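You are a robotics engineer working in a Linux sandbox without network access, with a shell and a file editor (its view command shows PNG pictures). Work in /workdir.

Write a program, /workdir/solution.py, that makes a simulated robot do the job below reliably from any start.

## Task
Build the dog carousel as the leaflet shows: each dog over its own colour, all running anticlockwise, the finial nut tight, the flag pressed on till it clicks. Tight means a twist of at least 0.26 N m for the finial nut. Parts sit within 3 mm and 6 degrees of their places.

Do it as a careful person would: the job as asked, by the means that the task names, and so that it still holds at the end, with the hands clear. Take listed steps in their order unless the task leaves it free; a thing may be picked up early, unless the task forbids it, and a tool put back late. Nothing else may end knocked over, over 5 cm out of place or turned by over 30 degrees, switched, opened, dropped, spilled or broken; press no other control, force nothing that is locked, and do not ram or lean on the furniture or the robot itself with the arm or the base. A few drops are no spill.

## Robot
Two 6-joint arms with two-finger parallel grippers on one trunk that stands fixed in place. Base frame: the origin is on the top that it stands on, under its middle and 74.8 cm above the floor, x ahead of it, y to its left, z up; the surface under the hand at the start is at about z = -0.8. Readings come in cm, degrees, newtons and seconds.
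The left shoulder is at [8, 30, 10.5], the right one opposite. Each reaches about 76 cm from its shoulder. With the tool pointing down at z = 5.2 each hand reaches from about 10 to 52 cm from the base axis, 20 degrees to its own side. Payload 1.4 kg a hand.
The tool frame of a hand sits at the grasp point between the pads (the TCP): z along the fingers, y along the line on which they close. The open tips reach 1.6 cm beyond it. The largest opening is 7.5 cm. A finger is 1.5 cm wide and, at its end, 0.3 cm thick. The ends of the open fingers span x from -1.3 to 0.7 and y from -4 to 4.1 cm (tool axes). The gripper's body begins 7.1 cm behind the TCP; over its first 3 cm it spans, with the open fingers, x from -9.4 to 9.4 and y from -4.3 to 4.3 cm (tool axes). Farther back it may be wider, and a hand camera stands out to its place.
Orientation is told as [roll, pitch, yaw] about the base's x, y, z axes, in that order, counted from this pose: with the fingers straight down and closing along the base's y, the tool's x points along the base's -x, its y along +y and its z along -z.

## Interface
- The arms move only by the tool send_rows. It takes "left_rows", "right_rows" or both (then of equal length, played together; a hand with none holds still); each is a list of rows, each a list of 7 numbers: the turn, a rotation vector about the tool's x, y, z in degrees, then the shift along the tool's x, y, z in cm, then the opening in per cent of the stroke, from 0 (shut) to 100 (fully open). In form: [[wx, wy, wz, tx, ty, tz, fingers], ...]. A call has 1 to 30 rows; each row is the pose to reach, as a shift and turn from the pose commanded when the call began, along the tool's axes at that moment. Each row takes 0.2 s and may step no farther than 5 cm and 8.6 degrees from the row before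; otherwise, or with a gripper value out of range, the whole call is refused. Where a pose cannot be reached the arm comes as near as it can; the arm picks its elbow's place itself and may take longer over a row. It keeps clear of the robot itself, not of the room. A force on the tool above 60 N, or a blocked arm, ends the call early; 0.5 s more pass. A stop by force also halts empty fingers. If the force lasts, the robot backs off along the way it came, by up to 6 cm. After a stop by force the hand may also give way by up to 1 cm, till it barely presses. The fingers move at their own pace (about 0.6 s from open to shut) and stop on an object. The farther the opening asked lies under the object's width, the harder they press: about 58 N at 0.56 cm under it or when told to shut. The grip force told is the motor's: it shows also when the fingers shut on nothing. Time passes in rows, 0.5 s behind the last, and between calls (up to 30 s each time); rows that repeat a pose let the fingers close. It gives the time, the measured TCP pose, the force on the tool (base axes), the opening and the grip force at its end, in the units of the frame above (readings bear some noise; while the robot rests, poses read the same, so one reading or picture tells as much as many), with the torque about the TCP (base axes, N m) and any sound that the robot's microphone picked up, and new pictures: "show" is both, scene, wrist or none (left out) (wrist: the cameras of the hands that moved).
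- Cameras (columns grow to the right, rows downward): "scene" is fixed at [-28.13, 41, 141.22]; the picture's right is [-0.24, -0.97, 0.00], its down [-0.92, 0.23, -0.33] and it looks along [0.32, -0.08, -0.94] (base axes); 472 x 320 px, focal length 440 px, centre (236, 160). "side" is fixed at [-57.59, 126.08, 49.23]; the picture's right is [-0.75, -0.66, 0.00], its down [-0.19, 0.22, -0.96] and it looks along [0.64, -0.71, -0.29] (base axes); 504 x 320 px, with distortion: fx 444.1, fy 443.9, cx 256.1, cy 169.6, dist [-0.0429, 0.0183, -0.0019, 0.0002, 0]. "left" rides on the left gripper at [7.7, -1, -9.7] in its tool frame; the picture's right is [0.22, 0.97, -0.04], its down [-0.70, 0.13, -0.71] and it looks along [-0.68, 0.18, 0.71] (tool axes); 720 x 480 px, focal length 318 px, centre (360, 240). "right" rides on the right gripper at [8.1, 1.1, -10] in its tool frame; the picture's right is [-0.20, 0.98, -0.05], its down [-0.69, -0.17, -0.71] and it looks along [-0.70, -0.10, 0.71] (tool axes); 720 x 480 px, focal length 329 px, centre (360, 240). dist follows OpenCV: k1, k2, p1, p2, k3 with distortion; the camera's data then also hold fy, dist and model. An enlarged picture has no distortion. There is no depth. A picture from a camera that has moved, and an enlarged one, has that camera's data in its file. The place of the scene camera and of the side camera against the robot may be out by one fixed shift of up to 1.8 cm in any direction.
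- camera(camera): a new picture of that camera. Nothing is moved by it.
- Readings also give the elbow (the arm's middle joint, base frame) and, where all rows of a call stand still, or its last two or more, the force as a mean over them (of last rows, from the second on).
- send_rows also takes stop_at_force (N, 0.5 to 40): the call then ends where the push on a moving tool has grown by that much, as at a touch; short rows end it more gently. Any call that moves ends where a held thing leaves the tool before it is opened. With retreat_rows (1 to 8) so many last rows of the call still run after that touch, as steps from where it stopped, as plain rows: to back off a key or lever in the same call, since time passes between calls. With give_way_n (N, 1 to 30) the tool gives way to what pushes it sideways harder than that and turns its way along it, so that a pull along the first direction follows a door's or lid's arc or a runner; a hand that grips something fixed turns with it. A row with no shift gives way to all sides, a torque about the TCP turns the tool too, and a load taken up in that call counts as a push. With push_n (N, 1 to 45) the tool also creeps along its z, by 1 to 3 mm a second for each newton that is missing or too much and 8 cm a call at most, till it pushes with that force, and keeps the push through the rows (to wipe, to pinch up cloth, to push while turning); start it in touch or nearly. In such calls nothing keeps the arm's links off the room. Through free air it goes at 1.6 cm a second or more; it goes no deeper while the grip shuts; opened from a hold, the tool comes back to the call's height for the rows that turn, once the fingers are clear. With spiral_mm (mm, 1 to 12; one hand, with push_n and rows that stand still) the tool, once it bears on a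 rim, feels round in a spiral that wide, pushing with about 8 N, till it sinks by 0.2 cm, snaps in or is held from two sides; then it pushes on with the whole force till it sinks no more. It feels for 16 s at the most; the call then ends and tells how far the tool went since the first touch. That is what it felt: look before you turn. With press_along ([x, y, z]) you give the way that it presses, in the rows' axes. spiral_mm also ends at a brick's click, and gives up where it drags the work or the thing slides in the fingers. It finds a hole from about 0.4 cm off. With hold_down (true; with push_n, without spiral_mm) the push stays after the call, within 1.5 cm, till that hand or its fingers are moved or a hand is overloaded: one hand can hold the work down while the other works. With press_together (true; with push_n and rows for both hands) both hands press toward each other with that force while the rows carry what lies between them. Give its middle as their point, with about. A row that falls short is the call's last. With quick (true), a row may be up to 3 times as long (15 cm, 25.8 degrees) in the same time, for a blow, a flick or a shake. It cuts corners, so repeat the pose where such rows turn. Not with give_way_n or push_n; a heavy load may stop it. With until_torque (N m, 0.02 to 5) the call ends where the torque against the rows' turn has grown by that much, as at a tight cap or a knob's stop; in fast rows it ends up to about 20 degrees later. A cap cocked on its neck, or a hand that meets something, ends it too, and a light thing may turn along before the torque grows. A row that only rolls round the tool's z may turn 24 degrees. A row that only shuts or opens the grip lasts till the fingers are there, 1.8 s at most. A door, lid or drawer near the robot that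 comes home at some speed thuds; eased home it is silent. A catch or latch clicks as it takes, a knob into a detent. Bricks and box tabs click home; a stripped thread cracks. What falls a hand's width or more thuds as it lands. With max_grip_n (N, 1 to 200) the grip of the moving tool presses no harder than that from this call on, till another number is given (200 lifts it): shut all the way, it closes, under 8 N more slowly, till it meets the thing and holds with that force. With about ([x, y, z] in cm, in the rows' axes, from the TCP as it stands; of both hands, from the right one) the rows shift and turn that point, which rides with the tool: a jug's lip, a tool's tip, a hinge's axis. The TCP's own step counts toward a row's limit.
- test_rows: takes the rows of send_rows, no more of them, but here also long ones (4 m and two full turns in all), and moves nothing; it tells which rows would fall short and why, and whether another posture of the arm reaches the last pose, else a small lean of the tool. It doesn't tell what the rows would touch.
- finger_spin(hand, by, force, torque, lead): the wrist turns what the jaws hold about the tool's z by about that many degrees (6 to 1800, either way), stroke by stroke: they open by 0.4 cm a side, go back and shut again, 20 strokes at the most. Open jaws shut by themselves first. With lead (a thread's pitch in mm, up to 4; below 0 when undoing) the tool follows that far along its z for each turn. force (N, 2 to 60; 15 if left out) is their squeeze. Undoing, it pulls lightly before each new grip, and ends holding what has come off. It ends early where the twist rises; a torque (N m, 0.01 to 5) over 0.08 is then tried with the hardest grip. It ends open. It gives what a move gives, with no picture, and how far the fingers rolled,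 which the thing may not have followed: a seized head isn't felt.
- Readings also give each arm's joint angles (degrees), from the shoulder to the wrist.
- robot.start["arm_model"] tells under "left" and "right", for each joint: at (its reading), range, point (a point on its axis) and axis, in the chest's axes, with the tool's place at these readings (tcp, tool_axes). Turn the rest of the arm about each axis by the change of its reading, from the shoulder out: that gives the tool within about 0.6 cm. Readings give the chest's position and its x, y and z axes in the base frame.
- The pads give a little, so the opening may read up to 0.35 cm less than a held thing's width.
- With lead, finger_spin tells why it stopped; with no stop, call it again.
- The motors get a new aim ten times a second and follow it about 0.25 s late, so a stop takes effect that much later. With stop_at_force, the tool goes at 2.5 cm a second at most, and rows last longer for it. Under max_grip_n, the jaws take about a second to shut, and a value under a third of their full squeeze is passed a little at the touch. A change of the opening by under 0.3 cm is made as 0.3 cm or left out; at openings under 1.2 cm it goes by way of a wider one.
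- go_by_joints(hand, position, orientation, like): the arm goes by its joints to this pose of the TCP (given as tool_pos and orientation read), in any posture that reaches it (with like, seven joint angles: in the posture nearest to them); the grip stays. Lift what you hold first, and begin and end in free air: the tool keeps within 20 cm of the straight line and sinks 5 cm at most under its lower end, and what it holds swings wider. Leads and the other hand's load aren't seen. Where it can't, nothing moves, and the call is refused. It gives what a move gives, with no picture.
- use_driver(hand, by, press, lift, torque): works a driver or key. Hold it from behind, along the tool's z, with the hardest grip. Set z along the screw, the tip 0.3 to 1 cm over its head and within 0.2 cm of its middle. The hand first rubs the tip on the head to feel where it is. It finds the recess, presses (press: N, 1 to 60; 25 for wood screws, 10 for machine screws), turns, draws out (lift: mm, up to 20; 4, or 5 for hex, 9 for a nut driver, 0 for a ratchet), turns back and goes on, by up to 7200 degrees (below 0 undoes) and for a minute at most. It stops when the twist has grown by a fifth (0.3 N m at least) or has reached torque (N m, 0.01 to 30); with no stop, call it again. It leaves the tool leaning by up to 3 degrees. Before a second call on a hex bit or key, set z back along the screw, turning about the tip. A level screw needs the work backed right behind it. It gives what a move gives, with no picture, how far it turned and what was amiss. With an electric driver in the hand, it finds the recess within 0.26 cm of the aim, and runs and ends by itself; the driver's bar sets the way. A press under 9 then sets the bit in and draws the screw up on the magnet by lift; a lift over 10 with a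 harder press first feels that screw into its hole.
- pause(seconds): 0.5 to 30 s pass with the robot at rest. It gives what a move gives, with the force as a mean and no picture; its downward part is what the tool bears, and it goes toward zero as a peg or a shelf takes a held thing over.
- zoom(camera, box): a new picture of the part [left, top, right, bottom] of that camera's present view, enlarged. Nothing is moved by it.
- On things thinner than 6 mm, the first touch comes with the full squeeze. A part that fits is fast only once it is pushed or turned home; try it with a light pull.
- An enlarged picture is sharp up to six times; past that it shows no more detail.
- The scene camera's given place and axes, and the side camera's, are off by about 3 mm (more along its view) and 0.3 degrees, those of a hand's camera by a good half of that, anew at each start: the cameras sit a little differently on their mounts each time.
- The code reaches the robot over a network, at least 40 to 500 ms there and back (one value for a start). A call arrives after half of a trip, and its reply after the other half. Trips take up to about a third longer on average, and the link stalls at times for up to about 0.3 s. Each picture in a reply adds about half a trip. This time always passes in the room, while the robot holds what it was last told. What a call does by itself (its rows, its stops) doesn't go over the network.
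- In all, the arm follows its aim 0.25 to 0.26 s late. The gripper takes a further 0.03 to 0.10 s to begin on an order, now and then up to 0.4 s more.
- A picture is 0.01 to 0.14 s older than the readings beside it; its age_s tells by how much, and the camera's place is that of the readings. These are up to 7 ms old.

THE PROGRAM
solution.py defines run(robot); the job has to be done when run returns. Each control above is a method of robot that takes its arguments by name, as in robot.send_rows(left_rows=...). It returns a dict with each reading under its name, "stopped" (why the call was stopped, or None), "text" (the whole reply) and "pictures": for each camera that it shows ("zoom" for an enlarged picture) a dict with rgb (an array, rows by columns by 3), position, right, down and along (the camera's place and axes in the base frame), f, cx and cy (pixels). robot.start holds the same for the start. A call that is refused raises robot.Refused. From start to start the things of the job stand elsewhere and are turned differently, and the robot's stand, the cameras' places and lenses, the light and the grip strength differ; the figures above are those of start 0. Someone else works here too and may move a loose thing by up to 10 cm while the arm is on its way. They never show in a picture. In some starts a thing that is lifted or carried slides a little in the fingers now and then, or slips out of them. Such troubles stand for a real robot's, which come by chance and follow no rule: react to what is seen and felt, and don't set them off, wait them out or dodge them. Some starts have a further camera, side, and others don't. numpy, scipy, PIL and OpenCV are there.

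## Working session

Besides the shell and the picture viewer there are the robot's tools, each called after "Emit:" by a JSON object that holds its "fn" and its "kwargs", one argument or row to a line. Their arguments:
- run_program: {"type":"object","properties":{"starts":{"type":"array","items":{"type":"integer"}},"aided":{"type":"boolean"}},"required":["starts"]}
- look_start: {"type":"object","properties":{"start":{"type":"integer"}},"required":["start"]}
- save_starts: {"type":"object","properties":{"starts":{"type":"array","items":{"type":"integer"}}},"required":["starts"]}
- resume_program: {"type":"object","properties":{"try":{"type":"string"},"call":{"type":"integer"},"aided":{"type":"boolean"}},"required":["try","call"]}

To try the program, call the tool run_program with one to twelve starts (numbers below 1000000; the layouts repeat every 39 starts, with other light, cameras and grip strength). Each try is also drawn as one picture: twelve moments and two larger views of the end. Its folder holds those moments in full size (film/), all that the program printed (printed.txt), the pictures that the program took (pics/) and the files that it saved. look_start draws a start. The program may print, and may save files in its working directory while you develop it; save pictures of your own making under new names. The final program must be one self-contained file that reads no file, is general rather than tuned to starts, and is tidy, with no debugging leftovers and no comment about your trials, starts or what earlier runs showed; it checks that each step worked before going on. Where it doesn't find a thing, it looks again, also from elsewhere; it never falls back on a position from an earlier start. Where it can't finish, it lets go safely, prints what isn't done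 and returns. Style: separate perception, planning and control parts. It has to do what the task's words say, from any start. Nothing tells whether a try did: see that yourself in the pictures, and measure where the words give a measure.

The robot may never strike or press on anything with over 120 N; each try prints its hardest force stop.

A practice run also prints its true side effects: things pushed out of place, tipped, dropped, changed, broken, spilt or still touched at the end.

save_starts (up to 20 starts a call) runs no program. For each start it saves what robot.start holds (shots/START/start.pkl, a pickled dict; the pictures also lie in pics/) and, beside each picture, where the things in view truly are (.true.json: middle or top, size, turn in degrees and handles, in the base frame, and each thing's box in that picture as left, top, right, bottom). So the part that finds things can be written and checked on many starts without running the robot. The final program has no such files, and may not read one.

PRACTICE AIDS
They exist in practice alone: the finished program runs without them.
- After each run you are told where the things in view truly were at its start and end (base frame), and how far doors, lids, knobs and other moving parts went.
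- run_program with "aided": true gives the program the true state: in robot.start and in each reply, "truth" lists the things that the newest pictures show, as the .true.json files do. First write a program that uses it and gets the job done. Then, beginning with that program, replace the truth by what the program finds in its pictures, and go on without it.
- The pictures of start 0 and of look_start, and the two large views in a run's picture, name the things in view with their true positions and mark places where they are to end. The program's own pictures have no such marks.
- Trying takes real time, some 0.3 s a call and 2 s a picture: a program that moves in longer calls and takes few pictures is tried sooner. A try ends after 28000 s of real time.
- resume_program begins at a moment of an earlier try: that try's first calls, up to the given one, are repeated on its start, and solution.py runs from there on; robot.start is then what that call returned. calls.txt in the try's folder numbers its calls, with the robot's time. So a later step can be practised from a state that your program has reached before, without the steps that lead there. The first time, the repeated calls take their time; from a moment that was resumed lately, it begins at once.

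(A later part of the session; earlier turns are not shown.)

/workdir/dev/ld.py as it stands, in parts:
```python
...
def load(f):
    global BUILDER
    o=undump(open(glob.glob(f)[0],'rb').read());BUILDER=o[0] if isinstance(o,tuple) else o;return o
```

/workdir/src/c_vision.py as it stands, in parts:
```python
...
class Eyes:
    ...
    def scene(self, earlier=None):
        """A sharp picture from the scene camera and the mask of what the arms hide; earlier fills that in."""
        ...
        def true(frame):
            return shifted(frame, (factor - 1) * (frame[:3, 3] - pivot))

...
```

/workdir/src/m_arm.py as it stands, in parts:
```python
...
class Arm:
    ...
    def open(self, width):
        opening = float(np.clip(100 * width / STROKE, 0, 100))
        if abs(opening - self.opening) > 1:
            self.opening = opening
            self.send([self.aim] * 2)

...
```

```bash
cd /workdir && cat src/d_space.py exp/dbg.py exp/r4.py exp/r5.py dev/build.py
```

```text
# ======================================================================================
# Planning: free space
# ======================================================================================

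STROKE = 7.5
FINGER_END = 1.6
POINTING_DOWN = np.diag([-1.0, 1.0, -1.0])


class Block:
    """An obstacle: a box with half sizes, or a cylinder about its z axis."""

    def __init__(self, frame, half, cylinder=False):
        self.frame, self.half = frame, np.asarray(half, float)
        self.corner = self.half[0] if cylinder else 0.0
        self.extent = np.abs(frame[:3, :3]) @ self.half

    @classmethod
    def post(cls, frame, radius, bottom, top):
        return cls(frame @ pose([0, 0, (bottom + top) / 2]), [radius, radius, (top - bottom) / 2], True)

    def distance(self, points):
        p = np.abs((points - self.frame[:3, 3]) @ self.frame[:3, :3]) - self.half
        x, y, z = p[..., 0] + self.corner, p[..., 1] + self.corner, p[..., 2]
        flat = np.hypot(np.maximum(x, 0), np.maximum(y, 0)) + np.minimum(np.maximum(x, y), 0) - self.corner
        return np.hypot(np.maximum(flat, 0), np.maximum(z, 0)) + np.minimum(np.maximum(flat, z), 0)

    def spheres(self):
        """Rows of x, y, z and radius along its outside."""
        radius = self.half.min()
        inner, step = self.half - radius, max(1.4 * radius, 0.8)
        x, y, z = (np.linspace(-h, h, int(math.ceil(2 * h / step)) + 1) for h in inner)
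        flat = itertools.product(x, y)
        if self.corner:
            flat = [inner[0] * heading(a)[:2] for a in np.linspace(0, 360, int(4 * inner[0]) + 1, endpoint=False)]
        return np.insert(place(self.frame, [[*p, h] for p in flat for h in z]), 3, radius, axis=1)


@functools.cache
def solids(kind, scale):
    """Blocks that stand in for a part, in its own frame."""
    cone = [(np.interp(z + 0.15, [0, HUB_BOTTOM], [ROOF_RADIUS, HUB_RADIUS]), z, z + 0.5) for z in np.arange(0, 3, 0.5)]
    posts = {
        "deck": [(DECK_RADIUS, 0, DECK_TOP), (MAST_RADIUS, DECK_TOP, MAST_TOP)],
        "foot": [(FOOT_RADIUS, 0, FOOT_HEIGHT)],
        "column": [(COLUMN_RADIUS, 0, COLUMN_HEIGHT)],
        "pole": [(POLE_RADIUS, 0, POLE_LENGTH), (BEAD_RADIUS, BEAD_BOTTOM, BEAD_TOP)],
        "ceiling": [(CEILING_RADIUS, 0, CEILING_TOP), (KNOB_RADIUS, CEILING_TOP, KNOB_TOP)],
        "roof": cone + [(HUB_RADIUS, 3, HUB_TOP)],
        "nut": [(NUT_RADIUS, 0, NUT_SIDE), (PEG_RADIUS, NUT_SIDE, NUT_TOP)],
        "flag": [(CAP_RADIUS, 0, CAP_HEIGHT), (STAFF_RADIUS, CAP_HEIGHT, FLAG_TOP)],
    }
    boxes = {
        "rack": [((0, 0, RACK_TOP / 2), (*RACK_HALF, RACK_TOP / 2))],
        "flag": [((1.2, 0, 3.45), (1.1, 0.1, 0.35))],
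        **dict.fromkeys(DOGS, [((-0.05, 0, 1.02), (1.7, DOG_HALF, 1.02)), ((1.8, 0, 2.5), (0.8, DOG_HALF, 0.5)),
                               ((-2.0, 0, 2.25), (0.27, DOG_HALF, 0.42))]),
    }
    return ([Block.post(np.eye(4), *(scale * np.array(post))) for post in posts.get(kind, [])]
            + [Block(pose(scale * np.array(middle)), scale * np.array(half)) for middle, half in boxes.get(kind, [])])


def blocks_of(kind, frame, scale):
    return [Block(frame @ block.frame, block.half, block.corner > 0) for block in solids(kind, scale)]


def spheres_of(kind, frame, scale):
    return np.vstack([block.spheres() for block in blocks_of(kind, frame, scale)])


class Clutter:
    """Unknown low things on the table, from a mask of what is not bare in a plan view."""

    def __init__(self, plan, mask, table):
        self.plan = plan
        self.apart = ndimage.distance_transform_edt(~mask) * plan.cell
        self.top = table + np.minimum(2.5 + 2 * plan.cell * ndimage.distance_transform_edt(mask), 8.0)
        self.extent = np.array([*(np.array(mask.shape) * plan.cell / 2), 4.0])
        self.frame = pose(np.append(plan.low, table) + self.extent)

    def distance(self, points):
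        cells = np.clip(((points[..., :2] - self.plan.low) / self.plan.cell + 0.5).astype(int), 0,
                        np.array(self.plan.shape) - 1)
        x, y = cells[..., 0], cells[..., 1]
        return np.hypot(self.apart[x, y], np.maximum(points[..., 2] - self.top[x, y], 0))


def finger_section(z):
    """Back edge, front edge (tool x) and thickness of a finger at a place along the tool's z."""
    back = np.interp(z, [-5.8, -4.6, -4.2, -3.3, FINGER_END], [-9.1, -9.1, -7.2, -5.2, -0.75])
    front = np.interp(z, [-5.8, FINGER_END], [0.9, 0.5])
    thickness = np.interp(z, [-5.0, -4.0, -2.0, 0.0, FINGER_END], [2.9, 2.1, 1.1, 0.5, 0.28])
    return back, front, thickness


def hand_spheres(camera):
    """Rows of x, y, z, radius and side (which finger it rides on) that fill the hand."""
    rows = []
    z = FINGER_END - 0.15
    while z > -5.0:
        back, front, thickness = finger_section(z)
        radius = thickness / 2
        step = max(0.5, 1.3 * radius)
        for x in np.linspace(back + radius, front - radius, int((front - back - thickness) / step) + 2):
            rows += [[x, side * radius, z, radius, side] for side in (-1, 1)]
        z -= step
    rows += [[x, side * 2.1, -5.3, 0.8, side] for x in np.linspace(-8.4, 0.2, 7) for side in (-1, 1)]
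    rows += [[x, y, -6.7, 1.15, 0] for x in np.linspace(-8.4, -0.2, 6) for y in np.linspace(-3.2, 3.2, 5)]
    rows += [[-4.4, 0, z, 3.0, 0] for z in (-9.5, -12, -14.5, -17)] + [[-7.8, 0, -8.8, 1.8, 0]]
    eye = np.asarray(camera) + 0.8 * unit(camera)
    rows += [[*p, 0.55, 0] for p in np.linspace([-1.2, 0, -11.3], eye, 10)[:-1]] + [[*eye, 1.7, 0]]
    return np.array(rows, float)


class Body:
    """Spheres that cover one arm, grown a little with their distance from the tool point."""

    def __init__(self, kinematics, camera):
        self.kinematics = kinematics
        self.hand = hand_spheres(camera)
        growth = 0.03 * np.maximum(np.linalg.norm(self.hand[:, :3], axis=1) - 2.0, 0.0)
        self.hand[:, 3] += growth
        self.hand[:, 1] += growth * self.hand[:, 4]

    def spheres(self, joints, width, load=None):
        """Centres (poses x spheres x 3) and radii; load holds rows of x, y, z, radius in the tool."""
        tools, points = self.kinematics.chain(joints)
        local = self.hand[:, :4].copy()
        local[:, 1] += self.hand[:, 4] * width / 2
        if load is not None:
            local = np.vstack([local, load])
        centres = [local[:, :3] @ tools[:, :3, :3].transpose(0, 2, 1) + tools[:, None, :3, 3]]
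        shoulder, elbow, wrist, middle = points.transpose(1, 0, 2)
        motor = np.cross(unit(middle - wrist), unit(np.cross(UP, shoulder - self.kinematics.base)))
        links = [(middle + 5.5 * motor, 4.2), (wrist, 4.8), ((wrist + middle) / 2, 4.5), (elbow, 6.0)]
        links += [(elbow + s * (wrist - elbow), 4.0) for s in (0.2, 0.35, 0.5, 0.65, 0.8)]
        links += [(shoulder + s * (elbow - shoulder), 4.2) for s in (0.55, 0.7, 0.85)]
        centres.append(np.stack([c for c, _ in links], 1))
        return np.concatenate(centres, 1), np.concatenate([local[:, 3], [r for _, r in links]])

    def blocks(self, joints, margin):
        """The arm as an obstacle to the other one."""
        (centres,), radii = self.spheres(joints, 0.0)
        tool = self.kinematics.forward(joints)
        return ([Block.post(pose(c), r, -r, r) for c, r in zip(centres[-13:], radii[-13:] + margin)]
                + [Block(tool @ pose([-4.3, 0, -8]), np.array([5.2, 5.5, 9.6]) + margin)])


class Space:
    """Clearances and paths of one arm, with a given opening and load, among obstacles."""

    def __init__(self, body, blocks, floor, width, load=None):
        self.body, self.blocks, self.floor, self.width, self.load = body, blocks, floor, width, load
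        self.kinematics = body.kinematics

    def clearance(self, joints, cap=4.0):
        joints = np.atleast_2d(joints)
        centres, radii = self.body.spheres(joints, self.width, self.load)
        least = np.minimum((centres[..., 2] - radii).min(1) - self.floor, cap)
        low, high = (centres - radii[:, None]).min(1), (centres + radii[:, None]).max(1)
        for block in self.blocks:
            middle = block.frame[:3, 3]
            apart = np.maximum(low - middle, middle - high) - block.extent
            near = np.flatnonzero(apart.max(1) < np.maximum(least, 0.0))
            if len(near):
                least[near] = np.minimum(least[near], (block.distance(centres[near]) - radii).min(1))
        return np.minimum(least, self._from_upper_arm(joints, centres[:, :-12], radii[:-12]))

    def _from_upper_arm(self, joints, centres, radii):
        points = self.kinematics.chain(joints)[1]
        offset, along = centres - points[:, :1], unit(points[:, 1:2] - points[:, :1])
        reach = np.clip((offset * along).sum(-1, keepdims=True), 0.0, self.kinematics.UPPER)
        return (np.linalg.norm(offset - reach * along, axis=-1) - radii).min(1) - 4.5

    def tool_clearance(self, tools, cap=4.0):
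        """Clearance of tool poses; poses out of reach get a large negative value."""
        joints, margin = self.kinematics.solve(tools)
        out = np.full(len(joints), -9.0)
        if (margin > 0).any():
            out[margin > 0] = self.clearance(joints[margin > 0], cap)
        return out

    def path(self, start, goal, wanted=2.0, tries=600):
        """Joint waypoints from start to goal, or None. Near its ends it may be as tight as they are."""
        ends = np.array([start, goal])
        tight = np.minimum(self.clearance(ends) - 0.15, wanted)

        def free(a, b):
            steps = np.linspace(a, b, int(np.abs(b - a).max() / 1.5) + 2)
            away = np.abs(steps[:, None] - ends).max(-1)
            need = np.minimum((tight + 0.12 * np.maximum(away - 3.0, 0.0)).min(1), wanted)
            return bool((self.clearance(steps, wanted + 0.1) >= need).all())

        if free(start, goal):
            return [start, goal]
        for lift in (10, 20, 35, 50):
            for first, second in ((1, 1), (0, 1), (1, 0)):
                route = [start, self._raised(start, lift * first), self._raised(goal, lift * second), goal]
                if all(free(a, b) for a, b in zip(route, route[1:])):
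                    return self._shortened(route, free)
        route = self._grown(start, goal, free, tries)
        return self._shortened(route, free) if route else None

    def _raised(self, joints, lift):
        limits = self.kinematics.limits
        return np.clip(joints + lift * np.array([0, -0.7, 0.0, 0.3, 0, 0]), limits[:, 0] + 1, limits[:, 1] - 1)

    def _grown(self, start, goal, free, tries):
        random = np.random.default_rng(0)
        low = np.minimum(np.minimum(start, goal), [min(start[0], goal[0]) - 25, -50, 40, -10, 45, -100])
        high = np.maximum(np.maximum(start, goal), [max(start[0], goal[0]) + 25, 30, 140, 86, 135, 100])
        low, high = np.maximum(low, self.kinematics.limits[:, 0]), np.minimum(high, self.kinematics.limits[:, 1])
        trees = [[[start]], [[goal]]]
        for attempt in range(tries):
            own, other = trees[attempt % 2], trees[1 - attempt % 2]
            target = random.uniform(low, high)
            branch = min(own, key=lambda b: norm(b[-1] - target))
            step = target - branch[-1]
            new = branch[-1] + step * min(1.0, random.uniform(8, 50) / norm(step))
            if not free(branch[-1], new):
                continue
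            own.append(branch + [new])
            mate = min(other, key=lambda b: norm(b[-1] - new))
            if free(new, mate[-1]):
                route = own[-1] + mate[::-1]
                return route[::-1] if attempt % 2 else route
        return None

    @staticmethod
    def _shortened(route, free):
        out, at = [route[0]], 0
        while at < len(route) - 1:
            at = next(k for k in range(len(route) - 1, at, -1) if k == at + 1 or free(route[at], route[k]))
            out.append(route[at])
        return out


import sys, pickle, time, io, base64, zlib, traceback, os
np.set_printoptions(precision=2, suppress=True, linewidth=220)
G = globals()
OUT = G.get("OUT", "")


class Tap:
    def __init__(s, robot, n=0):
        s.r, s.n, s.start, s.Refused, s.log, s.t0, s.c0 = robot, n, robot.start, robot.Refused, [], time.time(), time.process_time()
        s.f = open(OUT + "log.txt", "w", 1); s.g = open(OUT + "moves.txt", "w", 1)

    def __getattr__(s, name):
        def call(**kw):
            r = getattr(s.r, name)(**kw); s.n += 1
            s.log.append((s.n, name, kw, {k: v for k, v in r.items() if k not in ("pictures", "scene", "left", "right", "side", "zoom")}))
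            extra = [l for l in r["text"].split("\n") if l and not l.startswith(("left_", "right_", "chest", "time_s")) and "f, cx and cy" not in l and "joints allow" not in l]
            if extra and name not in ("camera", "zoom"): say("  >", name, " | ".join(extra)[:300])
            return r
        return call


def say(*a):
    print(f"[{TAP.n} {time.time() - TAP.t0:.0f}s c{time.process_time() - TAP.c0:.0f}]", *a, file=TAP.f)


class Pk(pickle.Pickler):
    def persistent_id(s, o):
        if isinstance(o, Tap): return "TAP"
        if isinstance(o, type) and G.get(o.__name__) is o and o.__module__ == Tap.__module__: return o.__name__


class Up(pickle.Unpickler):
    def persistent_load(s, k): return G[k]


def dump(o, name):
    b = io.BytesIO(); Pk(b).dump(o); open(OUT + name, "wb").write(zlib.compress(b.getvalue(), 1))


def undump(b): return Up(io.BytesIO(zlib.decompress(b))).load()


def overlay(p, figs, text=""):
    im = np.ascontiguousarray(np.clip(p.rgb[..., ::-1] * 150 / p.level, 0, 255).astype(np.uint8))
    if any(f.fitted for f in figs):
        e = Edges(p, figs)
        if len(e.owner):
            u = p.project(e.points())[0]; m, st = e.search(u, 5)
            for a, b, c in zip(u, m, st):
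                cv2.circle(im, tuple(np.round(a * 16).astype(int).tolist()), 16, (0, 255, 0) if abs(b) < 1.8 and c > .2 else (0, 0, 255) if c > .2 else (255, 0, 255), -1, cv2.LINE_AA, 4)
    cv2.putText(im, text, (4, 18), 0, .6, (0, 255, 255), 2)
    return im


def hook(cls, name, before=None, after=None):
    cls = G.get(cls); f = getattr(cls, name, None)
    if f is None: return
    def g(s, *a, **k):
        m = before(s, *a, **k) if before else None
        r = f(s, *a, **k)
        if after: after(s, m, r, *a, **k)
        return r
    setattr(cls, name, g)


LAST = {}
hook("Fit", "refine", after=lambda s, m, r, *a: LAST.update(fit=s))


def shot(tag):
    fit = LAST["fit"]
    for k, p in enumerate(fit.pictures[:3]):
        cv2.imwrite(f"{OUT}o{TAP.n:04d}_{tag}_{k}.jpg", overlay(p, fit.figures, f"{TAP.n} {tag}"), [1, 88])


def sup(f): return f"{f.found}/{f.expected}"
def at(F): return f"{F[:3, 3]}y{bearing(F[:3, 0]):.0f}" + (f"t{angle_between(F[:3, 2], UP):.1f}" if F[2, 2] < .99999 else "")
def snap(tag): return lambda s, *a, **k: dump((BUILDER, a, k), f"s{TAP.n:04d}_{tag}.pk")
def mv(m): return "None" if m is None else f"{m.arm.name} w{m.width:.1f} lean{angle_between(m.tool[:3, 2], -UP):.0f} q{m.arm.kinematics.joints(m.tool).round()} drop{m.drop:.1f} c{m.cost:.1f} {'' if m.final else 'RELAY ' + at(m.target)}"


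def _lay(s, m, r, p, hidden):
    say("layout", r, f"scale {s.world.scale:.3f}", "missing", [q.kind for q in s.world.all() if q.frame is None], "deck", at(s.world.deck.where()) if r else "")
    cv2.imwrite(f"{OUT}o{TAP.n:04d}_layout.jpg", overlay(p, list(s.figures({None: []}).values())))
hook("Eyes", "lay_out", after=_lay)
def _cal(s, m, r, c):
    F = LAST["fit"].figures; say("look", c.arm.name, r, sum(f.found for f in F), f"{support_of(F):.2f}", c.arm.joints.round(), c.state[:12], f"{100 * c.state[12]:.2f}%"); shot("cal")
hook("Eyes", "calibrate", after=_cal)
def _fit(s, m, r, part, guesses, ps, *a):
    F = r[1]; who = sys._getframe(2).f_code.co_name; own = [F[p] for p in [part] + s.world.on(part)]
    msg = f"  {who} {part.kind} {r[0]:.2f} n{sum(f.expected for f in own)} g{len(guesses)} p{len(ps)} d{twist(F[part].now(), moved(part.where(), ps[0].links if who == 'measure' else []))}"
    if who == "measure": msg += f" deck {sup(F[s.world.deck])}{twist(F[s.world.deck].now(), s.world.deck.frame)[2:5]}" + (f" pole {sup(F[s.world.carrier(part.kind)])}" if part.kind in DOGS + ("flag",) else "")
    if who == "inspect" and part.parent is s.world.deck: msg += f" seat{twist(F[part].now(), s.world.seat(part))[[2, 5]]}"
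    elif ps[0].links: msg += f" hand{ps[0].links[0].value()[3:6]}"
    say(msg); LAST["fit"] = Fit(ps, list(F.values())); shot(who.strip("_")[:3] + "_" + part.kind)
hook("Eyes", "_fit", after=_fit)
hook("Builder", "aim", snap("aim"))
hook("Builder", "sight", snap("sight"))
def _adv(s, part):
    say("== ADVANCE", part.kind, "held" if part.holder() else part.parent.kind if part.parent else ""); dump(s, f"k{TAP.n:04d}_{part.kind}.pk")
    if G.get("STOP") and STOP(s, part): raise KeyboardInterrupt
hook("Builder", "advance", _adv)
hook("Builder", "choose", lambda s, part, move: say("plan", part.kind, at(part.where()), mv(move)))
hook("Part", "lose", lambda s: say("!! LOSE", s.kind, sys._getframe(2).f_code.co_name, "sure" if s.sure else ""))
hook("Eyes", "find", lambda s, search: [p for p in s.world.all() if p.frame is None], lambda s, m, r, search: say("  find", *[f"{p.kind} {at(p.where()) if p.known() else None}" for p in m]))
hook("Arm", "press", after=lambda s, m, r, tools, forces, **k: say(f"  press {np.ravel(forces)[-1]:.0f} F{s.force} T{s.torque} err{twist(s.where(), tools[-1])[2:]}", r or ""))
hook("Arm", "shut", after=lambda s, m, r, *a: say("  shut", s.width, s.reply.get(s.name + "_grip_force")))
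hook("Arm", "lower", lambda s, *a: TAP.n, lambda s, m, r, *a: say(f"  lower {TAP.n - m} calls, short {r:.2f} F{s.force}"))
hook("Mover", "watcher", after=lambda s, m, r, arm, point, *a, **k: say("  watcher", r and (r.joints.round(), (r.where() @ r.lens)[:3, 3] - point)))
hook("Trouble", "__init__", lambda s, *a: say("!! TROUBLE", *a))
hook("Arm", "line", lambda s, tool, *a, **k: LAST.update(line=tool), lambda *a, **k: LAST.update(line=None))
def _send(s, m, r, aims, **k):
    T = LAST.get("line")
    print(TAP.n, s.name[0], len(aims), "at", s.where()[:3, 3], "trail", twist(s.aim, s.reading)[3:], "err", twist(s.where(), T) if T is not None else "", "F", s.force, "T", s.torque, "w", s.width, file=TAP.g)
hook("Arm", "send", after=_send)
hook("Builder", "__init__", lambda s, robot: G.update(BUILDER=s))

plain_run = run


def go_on(B):
    try: B.build()
    except Trouble as t: print("Giving up", t)
    B.retire(); print([p.name for p in B.world.parts if not p.done])


def run(robot):
    global TAP, BUILDER
    TAP = Tap(robot, G.get("RESUME_AT", 0))
    try:
        if "RESUME" in G:
            BUILDER = undump(base64.b64decode(RESUME)); G.get("resumed", go_on)(BUILDER)
        else:
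            G.get("main", plain_run)(TAP)
    except KeyboardInterrupt: pass
    except Exception:
        say(traceback.format_exc()); print(traceback.format_exc()[-400:])
    finally:
        say("END"); dump(BUILDER, f"k{TAP.n:04d}_end.pk"); pickle.dump(TAP.log, open(OUT + "calls.pkl", "wb"))
        print(f"calls {TAP.n} wall {time.time() - TAP.t0:.0f} cpu {time.process_time() - TAP.c0:.0f}")
def resumed(B):
    W = B.world; W.unsettled = False; B.scout = Scout(W, B.eyes, B.mover); B.move = None; B.twist = 0.
    B.eyes.cameras = CAMS
    for a in B.arms: a.clicked = False
    for p in W.all():
        p.socket, p.sure, p.done, p.mistaken, p.failures = p.slot, True, p.parent is W.deck, [], []
    W.all("nut")[0].sure = False
    go_on(B)
CAMS = {'scene': {'f': 276.1, 'cx': 236.0, 'cy': 160.0}, 'right': {'f': 328.2, 'cx': 360.0, 'cy': 240.0}, 'left': {'f': 387.0, 'cx': 360.0, 'cy': 240.0}, 'side': {'f': 420.2, 'cx': 242.1, 'cy': 156.4}}
def resumed(B):
    W = B.world; W.unsettled = False; B.scout = Scout(W, B.eyes, B.mover); B.move = None; B.twist = 0.
    B.eyes.cameras = CAMS
    for a in B.arms: a.clicked = False
    for p in W.all():
        p.socket, p.sure, p.done, p.mistaken, p.failures = p.slot, True, p.parent is W.deck, [], []
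    W.all("nut")[0].sure = False
    go_on(B)
CAMS = {'scene': {'f': 276.1, 'cx': 236.0, 'cy': 160.0}, 'right': {'f': 328.2, 'cx': 360.0, 'cy': 240.0}, 'left': {'f': 387.0, 'cx': 360.0, 'cy': 240.0}, 'side': {'f': 420.2, 'cx': 242.1, 'cy': 156.4}}
Builder.tighten = lambda s, nut: None
PATIENCE = 5
"""build.py [--final] [--resume file.pk] [extra.py ...]"""
import sys,glob,base64,re
a=sys.argv[1:];s=''.join(open(f).read() for f in sorted(glob.glob('/workdir/src/*.py')))
if a[:1]!=['--final']:
    s+=open('/workdir/exp/dbg.py').read()
    if a[:1]==['--resume']:
        n=int(re.search(r'/[ks](\d+)_',a[1])[1]);s+=f"\nRESUME_AT={n}\nRESUME={base64.b64encode(open(a[1],'rb').read())!r}\n";a=a[2:];print('resume at',n)
    for f in a:s+='\n\n'+open(f).read()
compile(s,'solution.py','exec');open('/workdir/solution.py','w').write(s)
```

```bash
cd /workdir && ls runs/024*/ | head -40; head -30 runs/024*/log.txt | cut -c1-220; grep -n "def screened" -A14 src/*.py; grep -n "def covered" -A14 src/*.py
```

```text
calls.pkl
calls.txt
film
film.png
k0989_nut.pk
k0997_nut.pk
k1003_nut.pk
k1009_nut.pk
k1015_nut.pk
k1025_end.pk
log.txt
moves.txt
o0995_ref_nut_0.jpg
o0995_ref_nut_1.jpg
o1001_ref_nut_0.jpg
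o1001_ref_nut_1.jpg
o1007_ref_nut_0.jpg
o1007_ref_nut_1.jpg
o1013_ref_nut_0.jpg
o1013_ref_nut_1.jpg
o1019_ref_nut_0.jpg
o1019_ref_nut_1.jpg
pics
printed.txt
solution.py
[989 0s c0] == ADVANCE nut 
[992 5s c1]   watcher (array([-51., -39., 129.,  82.,  79., -44.]), array([-17.03,   5.15,  18.5 ]))
[994 7s c1]   watcher (array([-51., -39., 129.,  82.,  79., -44.]), array([-17.03,   5.15,  18.5 ]))
[995 7s c1]   _refit nut 0.10 n366 g1 p2 d[0.   0.   1.96 0.02 0.29 0.  ] hand[ 0.02 -0.07 -0.09]
[995 8s c2]   _refit nut 0.38 n250 g5 p2 d[  40.18  -30.71 -124.92   -1.04    0.82   -0.52] hand[-0.16  0.12  0.61]
[995 8s c2] plan nut [18.01 29.43  1.68]y-13t90.0 None
[995 8s c2] !! TROUBLE the hands have no way to handle the nut
[997 10s c2] == ADVANCE nut 
[998 11s c2]   watcher (array([-51., -39., 129.,  82.,  79., -45.]), array([-17.56,   5.41,  18.64]))
[1000 12s c3]   watcher (array([-51., -39., 129.,  82.,  79., -45.]), array([-17.56,   5.41,  18.64]))
[1001 12s c3]   _refit nut 0.44 n255 g1 p2 d[-0.   -0.   -0.31  0.12 -0.11  0.  ] hand[-0.02  0.03  0.61]
[1001 13s c4]   _refit nut 0.44 n255 g5 p2 d[-0.    0.   -0.01  0.03 -0.03  0.  ] hand[0.   0.01 0.62]
[1001 13s c4] plan nut [18.17 29.28  1.68]y-14t90.0 None
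[1001 13s c4] !! TROUBLE the hands have no way to handle the nut
[1003 14s c4] == ADVANCE nut 
[1004 15s c4]   watcher (array([-51., -39., 129.,  82.,  79., -45.]), array([-17.67,   5.54,  18.63]))
[1006 16s c4]   watcher (array([-51., -39., 129.,  82.,  79., -45.]), array([-17.67,   5.54,  18.63]))
[1007 17s c4]   _refit nut 0.44 n256 g1 p2 d[-0.   -0.   -0.05 -0.04 -0.05  0.  ] hand[0.01 0.01 0.61]
[1007 18s c5]   _refit nut 0.44 n256 g5 p2 d[ 0.    0.    0.01 -0.01 -0.01  0.  ] hand[ 0.01 -0.    0.6 ]
[1007 18s c5] plan nut [18.12 29.23  1.68]y-14t90.0 None
[1007 18s c5] !! TROUBLE the hands have no way to handle the nut
[1009 19s c5] == ADVANCE nut 
[1010 20s c6]   watcher (array([-51., -39., 129.,  82.,  79., -45.]), array([-17.62,   5.61,  18.63]))
[1012 21s c6]   watcher (array([-51., -39., 129.,  82.,  79., -45.]), array([-17.62,   5.61,  18.63]))
[1013 22s c6]   _refit nut 0.44 n256 g1 p2 d[-0.    0.    0.11  0.02 -0.02  0.  ] hand[-0.01  0.    0.65]
[1013 23s c7]   _refit nut 0.44 n256 g5 p2 d[ 0.    0.   -0.04 -0.   -0.    0.  ] hand[-0.    0.    0.65]
[1013 23s c7] plan nut [18.13 29.21  1.68]y-13t90.0 None
[1013 23s c7] !! TROUBLE the hands have no way to handle the nut
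[1015 24s c7] == ADVANCE nut 
[1016 25s c8]   watcher (array([-52., -39., 129.,  82.,  79., -45.]), array([-17.65,   5.7 ,  18.65]))
src/c_fit.py:107:def screened(eye, points, spheres):
src/c_fit.py-108-    """Which points are hidden from eye by the spheres (rows of x, y, z, radius)."""
src/c_fit.py-109-    if spheres is None or not len(points):
src/c_fit.py-110-        return np.zeros(len(points), bool)
src/c_fit.py-111-    far = np.linalg.norm(points - eye, axis=1, keepdims=True)
src/c_fit.py-112-    centres = spheres[:, :3] - eye
src/c_fit.py-113-    along = (points - eye) / far @ centres.T
src/c_fit.py-114-    return (((centres ** 2).sum(1) - along ** 2 < spheres[:, 3] ** 2) & (along > 2.5) & (along < far)).any(1)
src/c_fit.py-115-
src/c_fit.py-116-
src/c_fit.py-117-def covered(picture, spheres):
src/c_fit.py-118-    """Mask of the pixels that spheres cover."""
src/c_fit.py-119-    width, height = picture.size
src/c_fit.py-120-    grid = np.stack(np.meshgrid(np.linspace(0, width, 120), np.linspace(0, height, 80)), -1).reshape(-1, 2)
src/c_fit.py-121-    eye = picture.now()[:3, 3]
src/c_fit.py:117:def covered(picture, spheres):
src/c_fit.py-118-    """Mask of the pixels that spheres cover."""
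src/c_fit.py-119-    width, height = picture.size
src/c_fit.py-120-    grid = np.stack(np.meshgrid(np.linspace(0, width, 120), np.linspace(0, height, 80)), -1).reshape(-1, 2)
src/c_fit.py-121-    eye = picture.now()[:3, 3]
src/c_fit.py-122-    mask = screened(eye, eye + 500 * picture.rays(grid), spheres).reshape(80, 120)
src/c_fit.py-123-    return cv2.resize(np.float32(mask), (width, height)) > 0.3
src/c_fit.py-124-
src/c_fit.py-125-
src/c_fit.py-126-class Link:
src/c_fit.py-127-    """An unknown small motion (turn about a pivot, shift, growth) with a Gaussian prior: spread @ N(0, 1)."""
src/c_fit.py-128-
src/c_fit.py-129-    def __init__(self, pivot, spread):
src/c_fit.py-130-        spread = np.asarray(spread, float)
src/c_fit.py-131-        spread = np.diag(spread) if spread.ndim == 1 else spread
```

```bash
cd /workdir && ls shots | tr '\n' ' '; python3 - <<'E'
import json,glob,collections
d=json.load(open(glob.glob('shots/0/pics/*scene.true.json')[0]))
print(type(d), (d if isinstance(d,list) else d.get('things',d))[:2] if isinstance(d,list) else list(d)[:5])
E
cat src/b_shapes.py | sed -n 1,60p; grep -n "def rests" -A26 src/b_shapes.py
```

```text
0 1 10 101 109 11 119 12 13 14 15 16 17 18 19 2 20 21 22 24 25 26 27 28 29 3 30 31 32 33 34 35 36 37 38 39 4 41 44 5 50 55 6 62 7 70 8 80 83 89 9 <class 'dict'> ['time_s', 'things']


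# ======================================================================================
# Perception: what the parts look like (sizes at scale 1; the kit's own scale is measured)
# ======================================================================================

DOGS = ("red", "orange", "yellow", "green", "blue", "purple")
PAINTS = {  # hue, its tolerance, saturation
    "red": (2, 14, 0.67), "orange": (23, 13, 0.73), "yellow": (49, 13, 0.73), "green": (131, 28, 0.43),
    "blue": (-138, 20, 0.62), "purple": (-96, 20, 0.5), "gold": (43, 14, 0.6), "teal": (-175, 22, 0.55),
    "pink": (-19, 22, 0.39), "wood": (36, 16, 0.38), "wine": (-5, 22, 0.6), "cream": (48, 0, 0.15),
    "white": (0, 0, 0.05), "steel": (0, 0, 0.05), "dark": (0, 0, 0), "stripes": (0, 0, 0),
    "gilt": (43, 14, 0.6),
}
PAINT = {name: index for index, name in enumerate(PAINTS)}
NOTHING = -1

DECK_RADIUS, DECK_TOP, RING, SPOT, SOCKET = 7.5, 2.17, 5.7, 1.2, 0.36
MAST_RADIUS, STUD_RADIUS, STUD_BOTTOM, MAST_TOP, BORE = 0.4, 0.29, 18.2, 19.3, 0.43
FOOT_RADIUS, FOOT_HEIGHT = 2.49, 0.95
COLUMN_RADIUS, COLUMN_HEIGHT = 1.7, 9.57
POLE_RADIUS, POLE_LENGTH, POLE_SEAT, BEAD_RADIUS, BEAD_BOTTOM, BEAD_TOP = 0.35, 11.8, 0.5, 0.59, 3.0, 3.95
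RACK_PITCH, RACK_HALF, RACK_TOP = 3.8, (5.2, 3.3), 2.0
CEILING_RADIUS, CEILING_SEAT, CEILING_TOP, KNOB_RADIUS, KNOB_TOP = 7.5, 1.0, 1.5, 1.48, 3.19
ROOF_RADIUS, HUB_RADIUS, HUB_BOTTOM, HUB_TOP = 6.97, 1.29, 3.4, 4.92
NUT_RADIUS, NUT_SIDE, NUT_SHOULDER, PEG_RADIUS, NUT_TOP = 1.38, 1.37, 1.68, 0.29, 2.6
CAP_RADIUS, CAP_HEIGHT, STAFF_RADIUS, FLAG_TOP = 0.79, 1.3, 0.13, 4.2
PENNANT = [(0.12, 2.8), (2.4, 3.45), (0.12, 4.1)]
DOG_HALF, DOG_BELLY, DOG_BACK, DOG_HOLE = 0.6, 0.85, 2.03, 0.37
DOG_OUTLINE = [(-1.77, 0), (-1.1, 0), (-1.1, 0.15), (-1.2, 0.33), (-1.14, 0.78), (-1.05, 0.85), (0.89, 0.85),
               (1.02, 0), (1.67, 0), (1.67, 0.15), (1.49, 0.32), (1.4, 1.0), (1.55, 1.2), (1.6, 1.45), (1.55, 1.72),
               (1.75, 2.08), (1.94, 2.16), (2.37, 2.07), (2.55, 2.15), (2.61, 2.33), (2.52, 2.53), (2.17, 2.65),
               (1.92, 2.92), (1.62, 3.0), (1.32, 2.9), (1.09, 2.62), (0.79, 2.04), (-1.23, 2.02), (-1.58, 1.9),
               (-1.83, 2.1), (-2.03, 2.62), (-2.15, 2.67), (-2.27, 2.55), (-2.06, 1.95), (-1.76, 1.6),
               (-1.76, 1.3), (-1.63, 1.03)]


class Lathe:
    """A turned surface: (radius, height, paint of the band that starts here), outside on the right."""

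    def __init__(self, profile):
        self.r, self.z = (np.array([p[k] for p in profile], float) for k in (0, 1))
        self.paint = np.array([PAINT[p[2]] for p in profile[:-1]])
        self.middle = UP * (self.z.min() + self.z.max()) / 2
        self.bound = np.hypot(self.r, self.z - self.middle[2]).max() + 0.01

    def hit(self, eye, rays):
        """Distance along each ray to the surface, and the paint there."""
        r0, z0, dr, dz = self.r[:-1], self.z[:-1], np.diff(self.r), np.diff(self.z)
        flat = dz == 0
        slope = dr / np.where(flat, 1.0, dz)
        x, y, z = (rays[:, k, None] for k in range(3))
        at_eye = r0 + slope * (eye[2] - z0)
        a = x * x + y * y - (slope * z) ** 2
        b = eye[0] * x + eye[1] * y - at_eye * slope * z
        c = eye[0] ** 2 + eye[1] ** 2 - at_eye ** 2
        with np.errstate(invalid="ignore", divide="ignore"):
            t = (z0 - eye[2]) / z
            share = (np.hypot(eye[0] + t * x, eye[1] + t * y) - r0) / dr
            best = np.where(flat & (share >= 0) & (share <= 1) & (t > 0), t, np.inf)
196:def rests(kind):
197-    """The poses in which a part can lie, its middle over the origin; the usual ones come first."""
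198-    upright = (0, 0, -1)
199-    downs = {"column": [upright, (1, 0, 0)], "pole": [(1, 0, 0.033)], "nut": [upright, (1, 0, 0), (0.76, 0, 0.65)],
200-             "flag": [(0.34, 0.94, 0), (0.34, -0.94, 0), upright],
201-             **dict.fromkeys(DOGS, [upright, (0, 1, 0), (0, -1, 0), (-0.087, 0, 1)])}
202-    out = []
203-    for down in unit(downs.get(kind, [upright])):
204-        axis = np.cross(down, -UP)
205-        frame = pose(rotation=turn(unit(axis) * angle_between(down, -UP))) @ pose(-middle_of(kind))
206-        out.append(shifted(frame, -UP * place(frame, outline_points(kind, 0.1))[:, 2].min()))
207-    return out
208-
209-
210-def scaled(frame, scale):
211-    return pose(frame[:3, 3] * scale, frame[:3, :3])
212-
213-
214-def is_round(kind, frame):
215-    """Whether a part looks the same however it is turned on the table."""
216-    return kind not in DOGS + ("flag", "deck", "rack") and abs(frame[2, 2]) > 0.95
```

```bash
cd /workdir && python3 - <<'E'
import json,glob,collections
import numpy as np
S=collections.defaultdict(collections.Counter)
for dd in glob.glob('shots/*'):
    T={}
    for f in glob.glob(dd+'/pics/*.true.json'):
        for t in json.load(open(f))['things']: T[t['name']]=t
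    for n,t in T.items():
        if any(k in n for k in ('nut','flag','dog','foot','column','roof','ceil')):
            S[n][round(t['size'][2]*2)/2 if 'size' in t else str(list(t))]+=1
for n in S: print(n,dict(S[n]))
print(t)
E
```

```text
column foot {1.0: 51}
carousel column {9.5: 21, 9.0: 30}
carousel ceiling {3.0: 51}
striped carousel roof {5.0: 22, 4.5: 29}
red card dog {3.0: 51}
orange card dog {3.0: 51}
yellow card dog {3.0: 51}
green card dog {3.0: 51}
blue card dog {3.0: 51}
purple card dog {3.0: 1}
finial nut {2.5: 1}
carousel flag {4.0: 1}
{'name': 'blue card dog', 'centre': [20.1, 16.5, 0.8], 'size': [4.8, 1.2, 2.9], 'yaw': 178.0, 'tilt': 0, 'foot_top_z': [-0.7, 2.2]}
```

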